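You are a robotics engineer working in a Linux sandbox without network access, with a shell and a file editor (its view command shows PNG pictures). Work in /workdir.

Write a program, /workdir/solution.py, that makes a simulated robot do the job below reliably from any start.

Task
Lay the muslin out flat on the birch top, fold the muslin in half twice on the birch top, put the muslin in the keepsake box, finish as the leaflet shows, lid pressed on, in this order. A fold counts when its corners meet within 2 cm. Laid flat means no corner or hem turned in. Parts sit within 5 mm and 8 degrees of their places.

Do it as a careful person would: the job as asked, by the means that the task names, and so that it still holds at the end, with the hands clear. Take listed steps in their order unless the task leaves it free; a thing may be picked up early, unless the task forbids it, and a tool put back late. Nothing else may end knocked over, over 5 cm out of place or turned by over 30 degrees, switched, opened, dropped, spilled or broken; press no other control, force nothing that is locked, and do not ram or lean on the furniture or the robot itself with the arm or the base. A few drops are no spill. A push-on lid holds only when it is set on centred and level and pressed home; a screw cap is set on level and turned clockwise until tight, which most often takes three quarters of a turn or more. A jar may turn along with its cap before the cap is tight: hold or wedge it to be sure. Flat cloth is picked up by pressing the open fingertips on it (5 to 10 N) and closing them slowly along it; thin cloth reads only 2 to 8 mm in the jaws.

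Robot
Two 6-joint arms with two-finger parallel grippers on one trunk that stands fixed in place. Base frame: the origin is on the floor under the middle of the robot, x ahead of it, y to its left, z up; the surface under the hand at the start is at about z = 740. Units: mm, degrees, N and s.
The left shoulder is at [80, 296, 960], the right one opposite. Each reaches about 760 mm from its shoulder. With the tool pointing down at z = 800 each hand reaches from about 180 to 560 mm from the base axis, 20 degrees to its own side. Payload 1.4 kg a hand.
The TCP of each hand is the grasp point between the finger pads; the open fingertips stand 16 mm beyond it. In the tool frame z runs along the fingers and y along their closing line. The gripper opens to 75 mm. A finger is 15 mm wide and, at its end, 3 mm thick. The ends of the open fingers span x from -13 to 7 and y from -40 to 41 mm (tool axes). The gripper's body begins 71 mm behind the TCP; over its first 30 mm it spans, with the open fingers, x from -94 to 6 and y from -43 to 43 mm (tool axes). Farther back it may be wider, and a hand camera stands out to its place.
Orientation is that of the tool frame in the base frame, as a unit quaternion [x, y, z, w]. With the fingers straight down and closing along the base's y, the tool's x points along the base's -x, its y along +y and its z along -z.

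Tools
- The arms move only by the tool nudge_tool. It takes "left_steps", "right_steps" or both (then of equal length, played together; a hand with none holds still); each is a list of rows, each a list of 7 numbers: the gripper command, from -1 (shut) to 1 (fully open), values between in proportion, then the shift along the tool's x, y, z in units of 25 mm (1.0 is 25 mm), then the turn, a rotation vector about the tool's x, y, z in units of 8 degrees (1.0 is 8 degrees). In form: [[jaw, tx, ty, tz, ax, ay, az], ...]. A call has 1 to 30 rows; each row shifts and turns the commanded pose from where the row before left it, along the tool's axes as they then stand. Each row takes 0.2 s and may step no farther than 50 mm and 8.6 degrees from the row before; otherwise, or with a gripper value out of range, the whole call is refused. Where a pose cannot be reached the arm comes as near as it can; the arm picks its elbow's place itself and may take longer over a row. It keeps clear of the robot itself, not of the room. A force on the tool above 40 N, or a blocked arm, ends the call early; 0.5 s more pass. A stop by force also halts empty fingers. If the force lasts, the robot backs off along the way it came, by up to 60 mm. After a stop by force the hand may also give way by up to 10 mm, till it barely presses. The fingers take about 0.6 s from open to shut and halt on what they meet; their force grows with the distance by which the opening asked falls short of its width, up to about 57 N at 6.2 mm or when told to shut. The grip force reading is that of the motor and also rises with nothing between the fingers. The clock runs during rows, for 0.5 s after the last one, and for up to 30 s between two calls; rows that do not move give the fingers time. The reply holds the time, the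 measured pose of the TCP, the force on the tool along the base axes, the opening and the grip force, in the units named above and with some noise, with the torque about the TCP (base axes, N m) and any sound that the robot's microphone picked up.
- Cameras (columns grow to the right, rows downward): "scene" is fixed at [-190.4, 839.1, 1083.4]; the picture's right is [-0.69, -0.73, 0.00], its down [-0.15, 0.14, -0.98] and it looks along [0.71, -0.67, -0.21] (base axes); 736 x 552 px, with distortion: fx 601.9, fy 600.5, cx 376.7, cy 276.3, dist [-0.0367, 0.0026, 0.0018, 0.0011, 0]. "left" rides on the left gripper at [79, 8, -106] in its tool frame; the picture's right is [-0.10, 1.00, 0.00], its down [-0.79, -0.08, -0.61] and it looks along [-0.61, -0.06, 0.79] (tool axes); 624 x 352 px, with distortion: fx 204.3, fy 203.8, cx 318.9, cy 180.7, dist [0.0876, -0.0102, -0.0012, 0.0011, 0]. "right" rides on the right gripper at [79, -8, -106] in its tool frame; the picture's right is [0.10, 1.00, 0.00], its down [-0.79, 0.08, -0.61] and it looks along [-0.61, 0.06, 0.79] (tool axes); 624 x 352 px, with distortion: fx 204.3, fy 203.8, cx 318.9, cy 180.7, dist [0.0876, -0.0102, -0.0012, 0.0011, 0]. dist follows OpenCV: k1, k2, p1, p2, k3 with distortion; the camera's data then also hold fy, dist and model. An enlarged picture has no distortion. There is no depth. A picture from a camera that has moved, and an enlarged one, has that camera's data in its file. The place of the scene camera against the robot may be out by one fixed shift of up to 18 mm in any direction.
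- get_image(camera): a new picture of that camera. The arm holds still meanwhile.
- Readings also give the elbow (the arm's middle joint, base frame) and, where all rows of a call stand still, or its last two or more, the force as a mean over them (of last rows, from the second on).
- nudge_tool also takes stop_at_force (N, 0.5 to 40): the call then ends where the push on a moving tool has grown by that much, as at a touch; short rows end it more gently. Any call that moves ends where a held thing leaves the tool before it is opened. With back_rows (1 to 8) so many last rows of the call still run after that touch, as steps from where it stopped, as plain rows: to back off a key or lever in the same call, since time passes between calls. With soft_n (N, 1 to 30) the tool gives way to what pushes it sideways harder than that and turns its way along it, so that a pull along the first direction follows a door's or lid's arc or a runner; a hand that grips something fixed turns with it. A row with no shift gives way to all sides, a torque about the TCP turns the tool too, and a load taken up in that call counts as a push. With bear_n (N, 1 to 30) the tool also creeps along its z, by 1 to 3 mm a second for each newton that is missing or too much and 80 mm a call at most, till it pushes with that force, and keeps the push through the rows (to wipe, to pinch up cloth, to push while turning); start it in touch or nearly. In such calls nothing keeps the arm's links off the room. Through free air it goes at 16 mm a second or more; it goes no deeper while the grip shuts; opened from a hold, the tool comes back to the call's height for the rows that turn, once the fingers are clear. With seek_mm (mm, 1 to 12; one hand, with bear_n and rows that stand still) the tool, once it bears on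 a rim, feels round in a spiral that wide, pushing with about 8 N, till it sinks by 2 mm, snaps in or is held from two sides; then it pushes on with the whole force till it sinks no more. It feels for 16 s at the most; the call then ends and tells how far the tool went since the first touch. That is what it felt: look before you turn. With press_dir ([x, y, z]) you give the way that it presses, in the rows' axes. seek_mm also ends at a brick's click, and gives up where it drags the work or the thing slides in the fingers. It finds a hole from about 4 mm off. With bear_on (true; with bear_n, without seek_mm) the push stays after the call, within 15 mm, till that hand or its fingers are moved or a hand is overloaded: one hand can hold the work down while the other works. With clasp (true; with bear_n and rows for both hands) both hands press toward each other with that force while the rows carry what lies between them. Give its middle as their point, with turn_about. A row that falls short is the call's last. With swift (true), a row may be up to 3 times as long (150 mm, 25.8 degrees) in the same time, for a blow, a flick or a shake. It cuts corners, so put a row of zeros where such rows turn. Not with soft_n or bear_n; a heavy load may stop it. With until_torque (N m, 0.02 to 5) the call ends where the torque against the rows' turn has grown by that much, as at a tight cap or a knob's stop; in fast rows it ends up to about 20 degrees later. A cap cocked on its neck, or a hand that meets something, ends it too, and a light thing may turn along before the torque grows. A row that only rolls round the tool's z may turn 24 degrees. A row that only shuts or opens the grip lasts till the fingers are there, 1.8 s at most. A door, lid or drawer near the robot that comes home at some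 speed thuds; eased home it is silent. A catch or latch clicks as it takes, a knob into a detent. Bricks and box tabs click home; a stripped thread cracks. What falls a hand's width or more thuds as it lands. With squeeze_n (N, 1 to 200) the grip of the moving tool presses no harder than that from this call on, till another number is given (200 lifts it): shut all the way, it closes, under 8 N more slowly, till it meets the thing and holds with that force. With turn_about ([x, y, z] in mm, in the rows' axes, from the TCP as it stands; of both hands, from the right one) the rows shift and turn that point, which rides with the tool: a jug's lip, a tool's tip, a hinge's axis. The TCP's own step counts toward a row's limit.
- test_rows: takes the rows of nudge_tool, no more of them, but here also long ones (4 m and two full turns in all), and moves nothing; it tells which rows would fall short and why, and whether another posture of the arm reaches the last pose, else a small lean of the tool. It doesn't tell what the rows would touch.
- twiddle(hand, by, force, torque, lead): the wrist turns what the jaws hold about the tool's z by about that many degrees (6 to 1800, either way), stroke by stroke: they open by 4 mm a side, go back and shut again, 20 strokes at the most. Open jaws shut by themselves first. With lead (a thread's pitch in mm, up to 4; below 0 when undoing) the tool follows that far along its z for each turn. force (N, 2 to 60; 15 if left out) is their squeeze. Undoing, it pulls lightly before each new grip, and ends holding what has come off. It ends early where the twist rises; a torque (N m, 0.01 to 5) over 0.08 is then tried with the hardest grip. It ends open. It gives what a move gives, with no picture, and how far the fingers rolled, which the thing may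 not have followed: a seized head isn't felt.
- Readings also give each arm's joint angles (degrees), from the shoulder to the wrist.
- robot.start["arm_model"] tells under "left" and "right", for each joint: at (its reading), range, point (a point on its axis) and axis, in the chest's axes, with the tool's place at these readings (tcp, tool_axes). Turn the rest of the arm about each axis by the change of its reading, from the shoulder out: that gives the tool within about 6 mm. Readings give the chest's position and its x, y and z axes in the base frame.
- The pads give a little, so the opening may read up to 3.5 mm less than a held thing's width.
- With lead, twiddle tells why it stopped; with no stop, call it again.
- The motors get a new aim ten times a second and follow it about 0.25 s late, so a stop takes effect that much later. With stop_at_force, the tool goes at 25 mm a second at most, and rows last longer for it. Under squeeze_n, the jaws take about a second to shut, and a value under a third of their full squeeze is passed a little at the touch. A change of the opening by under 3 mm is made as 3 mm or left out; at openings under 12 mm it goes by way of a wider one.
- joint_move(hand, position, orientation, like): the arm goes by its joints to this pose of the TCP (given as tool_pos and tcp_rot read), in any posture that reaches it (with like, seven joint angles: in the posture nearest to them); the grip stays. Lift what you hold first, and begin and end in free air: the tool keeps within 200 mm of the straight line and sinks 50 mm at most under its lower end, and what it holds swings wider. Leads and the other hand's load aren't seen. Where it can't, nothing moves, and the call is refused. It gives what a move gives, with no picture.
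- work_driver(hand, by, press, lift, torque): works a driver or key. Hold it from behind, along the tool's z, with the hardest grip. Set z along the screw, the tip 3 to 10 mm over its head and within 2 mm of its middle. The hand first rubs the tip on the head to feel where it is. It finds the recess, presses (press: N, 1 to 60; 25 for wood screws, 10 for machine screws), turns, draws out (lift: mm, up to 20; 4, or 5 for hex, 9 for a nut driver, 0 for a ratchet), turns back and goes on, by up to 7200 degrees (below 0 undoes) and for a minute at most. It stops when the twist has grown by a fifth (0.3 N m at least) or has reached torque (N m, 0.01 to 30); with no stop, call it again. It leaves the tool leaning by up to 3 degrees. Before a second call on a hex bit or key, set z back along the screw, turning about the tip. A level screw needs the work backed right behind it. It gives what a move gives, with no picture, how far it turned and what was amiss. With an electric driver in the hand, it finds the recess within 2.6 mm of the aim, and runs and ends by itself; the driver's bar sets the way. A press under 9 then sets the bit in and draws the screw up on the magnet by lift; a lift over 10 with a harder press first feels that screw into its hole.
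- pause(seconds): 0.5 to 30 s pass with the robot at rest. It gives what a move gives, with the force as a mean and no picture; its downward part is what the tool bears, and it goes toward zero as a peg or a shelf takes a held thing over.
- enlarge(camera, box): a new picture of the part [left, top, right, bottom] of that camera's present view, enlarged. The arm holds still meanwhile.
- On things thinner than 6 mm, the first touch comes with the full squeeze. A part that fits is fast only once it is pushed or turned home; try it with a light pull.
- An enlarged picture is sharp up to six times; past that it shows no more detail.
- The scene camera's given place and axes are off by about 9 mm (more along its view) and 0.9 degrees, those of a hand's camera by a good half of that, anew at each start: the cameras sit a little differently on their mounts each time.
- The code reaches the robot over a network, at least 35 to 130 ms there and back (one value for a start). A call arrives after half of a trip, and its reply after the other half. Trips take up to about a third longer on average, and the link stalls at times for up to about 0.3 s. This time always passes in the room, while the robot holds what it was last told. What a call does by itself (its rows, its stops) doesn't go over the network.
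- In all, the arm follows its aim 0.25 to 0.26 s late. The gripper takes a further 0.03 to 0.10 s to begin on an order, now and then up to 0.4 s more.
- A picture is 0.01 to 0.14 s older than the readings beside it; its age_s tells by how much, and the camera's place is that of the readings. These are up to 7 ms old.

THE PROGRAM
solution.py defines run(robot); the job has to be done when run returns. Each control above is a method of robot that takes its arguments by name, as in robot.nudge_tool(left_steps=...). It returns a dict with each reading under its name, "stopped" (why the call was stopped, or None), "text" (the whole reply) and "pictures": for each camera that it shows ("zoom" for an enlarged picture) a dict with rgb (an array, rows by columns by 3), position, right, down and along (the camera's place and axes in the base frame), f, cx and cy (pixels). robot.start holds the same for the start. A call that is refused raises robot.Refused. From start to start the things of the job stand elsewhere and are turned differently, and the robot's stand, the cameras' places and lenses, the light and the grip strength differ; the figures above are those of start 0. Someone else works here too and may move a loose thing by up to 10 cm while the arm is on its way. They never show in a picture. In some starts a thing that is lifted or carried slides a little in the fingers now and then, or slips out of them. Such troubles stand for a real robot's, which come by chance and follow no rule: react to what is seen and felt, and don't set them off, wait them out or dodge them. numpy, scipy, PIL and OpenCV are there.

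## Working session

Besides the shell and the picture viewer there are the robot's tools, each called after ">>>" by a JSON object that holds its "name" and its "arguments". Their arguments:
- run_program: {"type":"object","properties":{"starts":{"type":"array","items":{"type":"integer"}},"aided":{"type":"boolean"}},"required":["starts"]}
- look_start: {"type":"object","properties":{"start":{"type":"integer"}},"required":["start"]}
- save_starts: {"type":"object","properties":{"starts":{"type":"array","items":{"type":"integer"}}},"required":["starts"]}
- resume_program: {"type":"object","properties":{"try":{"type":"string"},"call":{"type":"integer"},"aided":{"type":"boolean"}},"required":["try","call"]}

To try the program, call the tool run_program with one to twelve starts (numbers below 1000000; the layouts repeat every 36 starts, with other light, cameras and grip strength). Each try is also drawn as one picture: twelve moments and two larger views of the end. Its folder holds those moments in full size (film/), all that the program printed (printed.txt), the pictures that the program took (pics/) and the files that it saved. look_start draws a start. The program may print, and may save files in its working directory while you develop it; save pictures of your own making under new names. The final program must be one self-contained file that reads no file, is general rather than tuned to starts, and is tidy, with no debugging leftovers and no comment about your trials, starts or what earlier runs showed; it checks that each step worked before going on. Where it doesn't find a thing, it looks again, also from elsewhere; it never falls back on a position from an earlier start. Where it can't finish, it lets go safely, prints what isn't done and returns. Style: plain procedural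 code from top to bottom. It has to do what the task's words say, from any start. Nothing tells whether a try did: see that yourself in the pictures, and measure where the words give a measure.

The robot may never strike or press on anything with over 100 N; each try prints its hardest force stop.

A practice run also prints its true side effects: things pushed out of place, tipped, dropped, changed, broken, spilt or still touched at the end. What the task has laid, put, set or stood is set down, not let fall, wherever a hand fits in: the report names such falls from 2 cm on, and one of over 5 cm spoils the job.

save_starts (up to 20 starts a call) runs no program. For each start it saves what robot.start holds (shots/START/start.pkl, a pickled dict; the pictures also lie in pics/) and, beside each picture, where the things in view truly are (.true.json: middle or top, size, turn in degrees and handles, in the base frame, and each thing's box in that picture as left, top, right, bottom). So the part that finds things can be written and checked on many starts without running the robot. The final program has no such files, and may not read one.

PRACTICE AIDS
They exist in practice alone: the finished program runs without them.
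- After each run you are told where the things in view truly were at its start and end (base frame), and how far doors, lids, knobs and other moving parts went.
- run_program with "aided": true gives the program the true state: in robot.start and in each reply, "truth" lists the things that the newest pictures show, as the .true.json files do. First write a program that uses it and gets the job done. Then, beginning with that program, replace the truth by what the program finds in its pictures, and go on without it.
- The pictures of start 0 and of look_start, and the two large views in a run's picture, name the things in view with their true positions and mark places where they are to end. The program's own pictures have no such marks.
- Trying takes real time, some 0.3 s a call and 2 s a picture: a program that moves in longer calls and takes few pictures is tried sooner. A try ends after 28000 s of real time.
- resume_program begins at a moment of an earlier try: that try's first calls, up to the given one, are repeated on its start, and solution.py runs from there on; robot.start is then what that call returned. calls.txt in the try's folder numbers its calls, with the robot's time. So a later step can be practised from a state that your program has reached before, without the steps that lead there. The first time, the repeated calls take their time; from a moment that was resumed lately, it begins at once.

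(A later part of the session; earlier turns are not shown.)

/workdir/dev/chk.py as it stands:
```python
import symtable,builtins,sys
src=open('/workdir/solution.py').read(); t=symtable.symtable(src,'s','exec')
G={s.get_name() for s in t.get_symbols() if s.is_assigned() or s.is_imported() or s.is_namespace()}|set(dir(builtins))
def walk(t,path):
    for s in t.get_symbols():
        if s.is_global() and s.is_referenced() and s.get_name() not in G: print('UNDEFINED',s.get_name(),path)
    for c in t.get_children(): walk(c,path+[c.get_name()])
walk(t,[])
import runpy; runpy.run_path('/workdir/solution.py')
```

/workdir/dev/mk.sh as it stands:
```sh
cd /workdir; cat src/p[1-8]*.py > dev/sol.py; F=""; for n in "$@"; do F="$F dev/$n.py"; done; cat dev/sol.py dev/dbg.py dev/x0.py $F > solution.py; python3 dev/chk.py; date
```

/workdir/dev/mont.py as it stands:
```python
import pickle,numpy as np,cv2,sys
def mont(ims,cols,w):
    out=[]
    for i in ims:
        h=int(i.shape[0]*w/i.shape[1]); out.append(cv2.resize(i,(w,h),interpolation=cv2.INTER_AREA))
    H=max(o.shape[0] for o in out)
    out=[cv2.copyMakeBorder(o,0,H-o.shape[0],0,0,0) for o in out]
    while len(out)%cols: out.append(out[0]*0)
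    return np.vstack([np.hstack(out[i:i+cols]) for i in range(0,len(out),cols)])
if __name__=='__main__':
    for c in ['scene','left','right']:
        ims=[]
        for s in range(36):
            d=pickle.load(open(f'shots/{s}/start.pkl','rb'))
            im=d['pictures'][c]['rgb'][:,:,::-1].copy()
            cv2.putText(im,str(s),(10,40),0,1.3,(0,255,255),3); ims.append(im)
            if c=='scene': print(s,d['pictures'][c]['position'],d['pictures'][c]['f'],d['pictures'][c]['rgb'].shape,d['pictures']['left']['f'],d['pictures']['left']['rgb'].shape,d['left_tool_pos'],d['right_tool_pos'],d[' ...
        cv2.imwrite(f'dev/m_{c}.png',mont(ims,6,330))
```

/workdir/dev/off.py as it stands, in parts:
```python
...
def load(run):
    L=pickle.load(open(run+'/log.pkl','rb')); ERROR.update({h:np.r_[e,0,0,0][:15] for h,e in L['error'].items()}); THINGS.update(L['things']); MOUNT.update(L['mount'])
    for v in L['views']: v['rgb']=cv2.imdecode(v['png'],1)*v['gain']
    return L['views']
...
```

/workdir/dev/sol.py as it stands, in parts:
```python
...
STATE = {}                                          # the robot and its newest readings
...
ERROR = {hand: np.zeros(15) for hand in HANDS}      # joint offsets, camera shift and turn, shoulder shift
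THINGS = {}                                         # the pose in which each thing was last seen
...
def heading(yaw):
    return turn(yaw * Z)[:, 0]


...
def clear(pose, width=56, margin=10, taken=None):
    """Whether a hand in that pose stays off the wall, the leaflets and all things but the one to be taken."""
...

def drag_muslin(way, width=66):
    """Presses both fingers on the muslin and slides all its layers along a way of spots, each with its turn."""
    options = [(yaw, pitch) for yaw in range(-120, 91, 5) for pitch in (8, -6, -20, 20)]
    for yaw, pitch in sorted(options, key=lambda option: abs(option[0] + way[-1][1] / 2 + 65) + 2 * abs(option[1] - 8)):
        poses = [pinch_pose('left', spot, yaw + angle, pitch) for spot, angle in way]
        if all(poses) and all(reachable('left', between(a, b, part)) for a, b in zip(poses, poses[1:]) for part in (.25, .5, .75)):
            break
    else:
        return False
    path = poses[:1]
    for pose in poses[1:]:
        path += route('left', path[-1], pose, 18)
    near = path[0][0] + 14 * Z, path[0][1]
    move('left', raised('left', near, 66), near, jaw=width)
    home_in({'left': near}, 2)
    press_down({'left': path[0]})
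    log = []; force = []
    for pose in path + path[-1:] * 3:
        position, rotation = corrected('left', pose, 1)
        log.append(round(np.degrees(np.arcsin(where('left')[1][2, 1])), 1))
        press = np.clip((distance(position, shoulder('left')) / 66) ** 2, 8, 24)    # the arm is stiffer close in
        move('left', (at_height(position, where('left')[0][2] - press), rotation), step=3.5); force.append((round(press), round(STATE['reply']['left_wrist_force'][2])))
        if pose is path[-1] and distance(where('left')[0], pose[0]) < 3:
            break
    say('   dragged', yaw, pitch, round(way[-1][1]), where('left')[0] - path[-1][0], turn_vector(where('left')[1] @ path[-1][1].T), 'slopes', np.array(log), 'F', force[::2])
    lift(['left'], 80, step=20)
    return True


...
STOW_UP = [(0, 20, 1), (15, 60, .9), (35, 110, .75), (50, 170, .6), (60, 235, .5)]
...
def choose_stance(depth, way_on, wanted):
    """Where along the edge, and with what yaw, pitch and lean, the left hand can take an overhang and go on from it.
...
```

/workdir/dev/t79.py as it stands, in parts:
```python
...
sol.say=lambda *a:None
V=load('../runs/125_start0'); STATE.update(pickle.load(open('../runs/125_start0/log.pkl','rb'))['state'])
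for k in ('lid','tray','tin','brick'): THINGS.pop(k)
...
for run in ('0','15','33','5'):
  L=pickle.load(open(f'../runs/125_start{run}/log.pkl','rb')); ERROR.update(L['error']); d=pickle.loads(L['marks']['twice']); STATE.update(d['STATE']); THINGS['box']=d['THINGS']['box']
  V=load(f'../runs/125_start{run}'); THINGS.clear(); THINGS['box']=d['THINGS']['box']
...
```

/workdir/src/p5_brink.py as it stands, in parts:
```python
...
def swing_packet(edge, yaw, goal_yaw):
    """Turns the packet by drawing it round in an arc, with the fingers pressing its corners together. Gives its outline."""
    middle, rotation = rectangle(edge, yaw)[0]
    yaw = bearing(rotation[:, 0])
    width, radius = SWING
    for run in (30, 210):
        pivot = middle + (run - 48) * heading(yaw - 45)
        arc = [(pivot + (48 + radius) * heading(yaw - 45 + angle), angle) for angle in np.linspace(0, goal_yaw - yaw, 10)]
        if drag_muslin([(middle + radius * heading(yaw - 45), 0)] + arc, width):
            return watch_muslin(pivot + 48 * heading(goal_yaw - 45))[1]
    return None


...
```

```bash
cd /workdir && cat src/p6_job.py
```

```text
# ---------------------------------------------------------------- the job

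def slide_box(spot):
    """Draws the box along the table to that spot by its right wall."""
    for attempt in range(4):
        if not locate('left', 'box'):
            break
        position, rotation = THINGS['box'] = THINGS['box'][0], seat('lid')[1]
        if distance(position, spot) < 12 and abs(bearing(rotation[:, 0])) < 4:
            park('left')
            return
        far = distance(shoulder('left'), spot) > 450
        grasp = pitched('left', placed([-10, -102, 52], THINGS['box']), bearing(rotation[:, 0]), 12 * far)
        move('left', raised('left', grasp, 100), raised('left', grasp, 40), jaw=30)
        if lower('left', grasp) < 8:
            grip(['left'], 0)
            note_grasp('left', THINGS['box'])
            goal = hand_for((spot, np.eye(3)))
            move('left', corrected('left', goal, 1), step=15)
            home_in({'left': goal}, 3, 2)
            THINGS['box'] = upright((at_height(in_hand('left')[0], TABLE), in_hand('left')[1]))
            grip(['left'], 30)
        lift(['left'], 60)
    raise RuntimeError('the box could not be moved')


def clear_lane():
    """Moves the lid to the right and the box to the left, which leaves room for the muslin between them."""
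    home = STATE['home'][0]
    STATE['middle'] = np.array([max(home[0] - 25, 320), max(home[1] - 315, -20), TABLE])
    for name in ('tray', 'tin', 'brick'):
        if not locate('right', name):
            raise RuntimeError(f'the {name} was not found')
    x = max(home[0] - 65, 265)
    y = max([home[1] - 560] + [THINGS[name][0][1] + 148 for name in ('tin', 'brick') if THINGS[name][0][0] < x + 146])
    bring('lid', np.array([x, y, TABLE + 5]))
    tray_end = placed([[x, y, 0] for x in (-28, 28) for y in (-100, 100)], THINGS['tray'])[:, 1].max()
    STATE['lane'] = np.array([max(home[0] - 105, 255), max(home[1] - 225, tray_end + 170), TABLE])
    slide_box(home + [160, 245, 0])


def stowed():
    """Whether the muslin is seen to lie within the box."""
    views = [look('left', placed([-20, 0, 10], THINGS['box']), yaw, 190) for yaw in (-25, 15)]
    edge = muslin_outline(views, THINGS['box'][0])
    return edge is not None and np.all(over('box', edge, 8))


def retrieve_muslin():
    """Takes the muslin by its top layer, wherever it lies on the left side, and lets it down in the lane."""
    for attempt in range(4):
        views = [look('left', spot, yaw, 190) for spot in (brink(80, -110), THINGS['box'][0]) for yaw in (-40, 25)]
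        edge = muslin_outline(views, brink(80, -110))
        if edge is None or edge[:, 1].max() < lane(0, 260)[1]:
            return
        for point, inward, _ in sorted(tips(views, edge), key=lambda tip: tip[0][1] - tip[0][0]):
            pose = single_pose('left', point + (30 + 10 * attempt) * inward, inward)
            if pose:
                if pinch({'left': pose}, True):
                    drop_in_lane('left')
                break


def pack_muslin():
    """Lays the muslin flat, folds it twice and puts it in the box. A step that spoils it sends it back to the start."""
    for attempt in range(6):
        if not fold_once(flatten(min(attempt, 1))):
            continue
        edge = see_muslin()[1]
        if not folded(edge, 1, 0, 14):
            continue
        park('right')
        views, edge, yaw = fold_again(edge)
        if folded(edge, 2, yaw) and creases(views, edge) < 550 + 200 * attempt and stow_muslin(edge, yaw) and stowed():
            return
        retrieve_muslin()
    raise RuntimeError('the muslin could not be folded and put in the box')


def withdraw():
    """Sets down whatever a hand holds, and takes both hands clear."""
    for hand in HANDS:
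        if JAW[hand] == 0 and opening(hand) > 8:
            lower(hand, (at_height(where(hand)[0], TABLE + FINGERTIP), where(hand)[1]))
        grip([hand], 75)
        lift([hand], 100)
        park(hand)


def run(robot):
    to_do = ['muslin', 'tray', 'tin', 'brick', 'lid']
    begin(robot)
    try:
        calibrate()
        STATE['home'] = THINGS['box']
        clear_lane()
        find_brink()
        pack_muslin()
        to_do.remove('muslin')
        slide_box(STATE['home'][0])
        while to_do:
            put_in_place(to_do[0])
            to_do.pop(0)
        print('Done: the muslin is folded, the box is packed and its lid is pressed on.')
    except (RuntimeError, robot.Refused) as trouble:
        print(f'Stopped, because {trouble}. Not in place: {", ".join(to_do) or "the box"}.')
        withdraw()
```

```bash
cd /workdir/dev && python3 t79.py; cat off.py | head -60; cat c7.py | head -80
```

```text
0 home [374.7 316.1 740.1] packet [348.  345.5 740. ] 21.442770004272464
  stance (55, 26, 10, -50)
     drag yaw -75 pitch 20 from [399.3 323.1] to [450.9 374.2] 140
     watch [475.4 323.9] gap to box 42
     drag yaw -65 pitch 8 from [475.4 323.9] to [293.6 458.6] 0
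     watch [293.6 458.6] gap to box 50
   -> True
     drag yaw -95 pitch 20 from [381.  331.1] to [294.7 428.2] 140
     watch [310.4 395.8] gap to box 34
     drag yaw -65 pitch 8 from [310.4 395.8] to [293.6 458.6] 0
     watch [293.6 458.6] gap to box 50
   -> True
15 home [322.4 317.3 740. ] packet [289.1 356.1 740. ] 18.434947967529297
  stance (55, 26, 10, -50)
     drag yaw -90 pitch 20 from [339.2 331.1] to [388.4 377.2] 143
     watch [413.  326.8] gap to box 42
     drag yaw -65 pitch 8 from [413.  326.8] to [241.6 459.1] 0
     watch [241.6 459.1] gap to box 50
   -> True
     drag yaw -105 pitch 8 from [321.3 340. ] to [397.2 359.2] 143
     watch [413.  326.8] gap to box 42
     drag yaw -65 pitch 8 from [413.  326.8] to [241.6 459.1] 0
     watch [241.6 459.1] gap to box 50
   -> True
33 home [275.1 316.9 739.9] packet [257.8 353.9 740. ] 30.0686206817627
  stance (95, 22, 10, -50)
   -> False
   -> False
5 home [376.3 215.3 739.9] packet [345.9 257.4 740. ] 14.034686088562012
  stance (75, 14, 0, -50)
     drag yaw -75 pitch 20 from [393.9 228.6] to [459.6 275. ] 135
     watch [473.2 220.7] gap to box 38
     drag yaw -65 pitch 8 from [473.2 220.7] to [293.  360.8] 0
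     watch [293.  360.8] gap to box 46
   -> True
     drag yaw -95 pitch 20 from [376.7 238.9] to [464.5 255.6] 135
     watch [473.2 220.7] gap to box 38
     drag yaw -65 pitch 8 from [473.2 220.7] to [293.  360.8] 0
     watch [293.  360.8] gap to box 46
   -> True
import sys,pickle,json,glob; sys.path.insert(0,'/workdir/dev')
import sol
from sol import *
from mont import mont
np.set_printoptions(precision=1,suppress=True,linewidth=220)
def truth(s):
    T={}
    for c in ['scene','left','right']:
        for t in json.load(open(f'/workdir/shots/{s%36}/pics/000_{c}.true.json'))['things']: T.setdefault(t['name'],t)
    return T
def load(run):
    L=pickle.load(open(run+'/log.pkl','rb')); ERROR.update({h:np.r_[e,0,0,0][:15] for h,e in L['error'].items()}); THINGS.update(L['things']); MOUNT.update(L['mount'])
    for v in L['views']: v['rgb']=cv2.imdecode(v['png'],1)*v['gain']
    return L['views']
def bgr(v): return np.clip(v['rgb'][:,:,::-1]*135,0,255).astype(np.uint8).copy()
def top(v,mid=(440,50),size=(400,400),z=743,step=1):
    u=project(v,ground(mid,size,z,step)).astype(np.float32); return cv2.remap(bgr(v),u[...,0],u[...,1],cv2.INTER_LINEAR)[::-1,::-1].copy()
def label(im,t): cv2.putText(im,str(t),(4,16),0,.55,(0,255,255),2); return im
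def runs(n): return sorted(glob.glob(f'/workdir/runs/{int(n):03d}_start*'),key=lambda r:int(r.split('start')[-1]))
def sno(r): return int(r.split('start')[-1])
def load10(r):
    V=load(r); e,t=pickle.load(open(r+'/cal.pkl','rb')); ERROR.update(e); THINGS.update(t); return V
def ends_at(hand): return placed([0, 0, FINGERTIP], where(hand))
def closeup(hand, half=50): zoom_at(hand, ends_at(hand) + 8 * Z, half)
def note(hand, hem, u, t):
    c = (ends_at(hand) - hem) @ u; w = opening(hand); R = where(hand)[1]
    say('    ', t, 'outer %.1f inner %.1f w %.1f z %.1f aim-u %.1f aim-z %.1f slope %.1f' % (c - w / 2, c + w / 2, w, ends_at(hand)[2] - 740, (aimed(hand)[0] - where(hand)[0]) @ u, (aimed(hand)[0] - where(hand)[0])[2], np.degrees(np.arcsin((R[:, 1] * np.sign(R[:, 1] @ u))[2]))))
    if t in ('down', 'up') or t == 'close' and 20 < w < 29: closeup(hand, 70)
```

```bash
cd /workdir/dev && cat > t80.py <<'EOF'
from off import *
import sol
sol.say=lambda *a:None
V=load('../runs/125_start0'); STATE.update(pickle.load(open('../runs/125_start0/log.pkl','rb'))['state'])
STATE['shirt']=np.zeros((0,3))
src=open('sol.py').read(); a=src.index('def drag_muslin'); b=src.index("    path = poses[:1]")
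exec(src[a:b]+"    return yaw,pitch\n",sol.__dict__)
P={'0':((348,345),21),'15':((289,356),18),'33':((258,354),30),'5':((346,257),14)}
for run in P:
  L=pickle.load(open(f'../runs/125_start{run}/log.pkl','rb')); ERROR.update(L['error']); d=pickle.loads(L['marks']['twice']); STATE.update(d['STATE']); STATE['shirt']=np.zeros((0,3))
  THINGS.clear(); THINGS['box']=d['THINGS']['box']
  st=choose_stance(56,[(back,z,-45*share) for back,z,share in STOW_UP],(55,26,12,-52)); f=st[1]+135
  middle=np.r_[P[run][0],740.]; yaw=P[run][1]
  for width,radius in ((13,56),(66,36)):
    out=[]
    for r,aside in ((30,0),(30,60),(100,0),(100,50),(100,100),(160,0),(160,50),(160,100)):
        pivot = middle + (r - 48) * heading(yaw - 45)-aside*Y
        arc = [(pivot + (48 + radius) * heading(yaw - 45 + angle), angle) for angle in np.linspace(0, f - yaw, 10)]
        out.append(((r,aside),sol.drag_muslin([(middle + radius * heading(yaw - 45), 0)] + arc, width)))
    print(run,width,out)
EOF
python3 t80.py
```

```text
0 13 [((30, 0), False), ((30, 60), (-110, 8)), ((100, 0), False), ((100, 50), (-110, 8)), ((100, 100), (-110, 8)), ((160, 0), False), ((160, 50), (-110, 8)), ((160, 100), (-110, 8))]
0 66 [((30, 0), (-95, 20)), ((30, 60), (-110, 8)), ((100, 0), False), ((100, 50), (-110, 8)), ((100, 100), (-110, 8)), ((160, 0), (-90, 20)), ((160, 50), (-110, 8)), ((160, 100), (-110, 8))]
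15 13 [((30, 0), False), ((30, 60), False), ((100, 0), False), ((100, 50), (-105, 8)), ((100, 100), (-105, 8)), ((160, 0), False), ((160, 50), (-105, 8)), ((160, 100), (-105, 8))]
15 66 [((30, 0), False), ((30, 60), (-120, -20)), ((100, 0), False), ((100, 50), (-105, 8)), ((100, 100), (-105, 8)), ((160, 0), (-95, 20)), ((160, 50), (-105, 8)), ((160, 100), (-105, 8))]
33 13 [((30, 0), False), ((30, 60), False), ((100, 0), False), ((100, 50), (-115, -6)), ((100, 100), (-90, 8)), ((160, 0), False), ((160, 50), (-105, 8)), ((160, 100), (-105, 8))]
33 66 [((30, 0), False), ((30, 60), False), ((100, 0), False), ((100, 50), (-100, 8)), ((100, 100), (-100, 8)), ((160, 0), False), ((160, 50), (-105, 8)), ((160, 100), (-105, 8))]
5 13 [((30, 0), False), ((30, 60), (-120, 8)), ((100, 0), False), ((100, 50), (-120, 8)), ((100, 100), (-120, 8)), ((160, 0), False), ((160, 50), (-120, 8)), ((160, 100), (-90, 20))]
5 66 [((30, 0), False), ((30, 60), (-120, 8)), ((100, 0), False), ((100, 50), (-120, 8)), ((100, 100), (-120, 8)), ((160, 0), (-120, 8)), ((160, 50), (-120, 8)), ((160, 100), (-120, 8))]
```

```bash
cd /workdir && python3 - <<'EOF'
s=open('src/p5_brink.py').read()
s=s.replace("""    for run in (30, 210):
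        pivot = middle + (run - 48) * heading(yaw - 45)
""","""    for aside in (60, 100):
        pivot = middle + 60 * heading(yaw - 45) - aside * Y
""")
open('src/p5_brink.py','w').write(s)
EOF
bash dev/mk.sh x1 x3 c5 c6 c7 e68 && cd dev && python3 t79.py; cd ..; rm -rf dev/q; mkdir dev/q
```

```text
0 home [374.7 316.1 740.1] packet [348.  345.5 740. ] 21.442770004272464
  stance (55, 26, 10, -50)
     drag yaw -110 pitch 8 from [399.3 323.1] to [357.4 355. ] 140
     watch [381.9 304.7] gap to box 70
     drag yaw -65 pitch 8 from [381.9 304.7] to [293.6 458.6] 0
     watch [293.6 458.6] gap to box 50
   -> True
     drag yaw -110 pitch 8 from [381.  331.1] to [366.2 337. ] 140
     watch [381.9 304.7] gap to box 70
     drag yaw -65 pitch 8 from [381.9 304.7] to [293.6 458.6] 0
     watch [293.6 458.6] gap to box 50
   -> True
15 home [322.4 317.3 740. ] packet [289.1 356.1 740. ] 18.434947967529297
  stance (55, 26, 10, -50)
     drag yaw -105 pitch 8 from [339.2 331.1] to [297.2 362.8] 143
     watch [321.7 312.4] gap to box 69
     drag yaw -65 pitch 8 from [321.7 312.4] to [241.6 459.1] 0
     watch [241.6 459.1] gap to box 50
   -> True
     drag yaw -105 pitch 8 from [321.3 340. ] to [306.  344.8] 143
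     watch [321.7 312.4] gap to box 69
     drag yaw -65 pitch 8 from [321.7 312.4] to [241.6 459.1] 0
     watch [241.6 459.1] gap to box 50
   -> True
33 home [275.1 316.9 739.9] packet [257.8 353.9 740. ] 30.0686206817627
  stance (95, 22, 10, -50)
     drag yaw -100 pitch 8 from [311.9 339.5] to [276.8 374.9] 127
     watch [297.8 323. ] gap to box 50
     drag yaw -55 pitch -20 from [297.8 323. ] to [222.2 477.4] 0
     watch [222.2 477.4] gap to box 19
   -> True
     drag yaw -105 pitch 8 from [292.6 344.6] to [284.3 356.3] 127
     watch [297.8 323. ] gap to box 50
     drag yaw -55 pitch -20 from [297.8 323. ] to [222.2 477.4] 0
     watch [222.2 477.4] gap to box 19
   -> True
5 home [376.3 215.3 739.9] packet [345.9 257.4 740. ] 14.034686088562012
  stance (75, 14, 0, -50)
     drag yaw -120 pitch 8 from [393.9 228.6] to [372.2 267.5] 135
     watch [385.7 213.1] gap to box 56
     drag yaw -65 pitch 8 from [385.7 213.1] to [293.  360.8] 0
     watch [293.  360.8] gap to box 46
   -> True
     drag yaw -120 pitch 8 from [376.7 238.9] to [377.  248.1] 135
     watch [385.7 213.1] gap to box 56
     drag yaw -65 pitch 8 from [385.7 213.1] to [293.  360.8] 0
     watch [293.  360.8] gap to box 46
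   -> True
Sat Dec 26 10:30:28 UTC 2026
```

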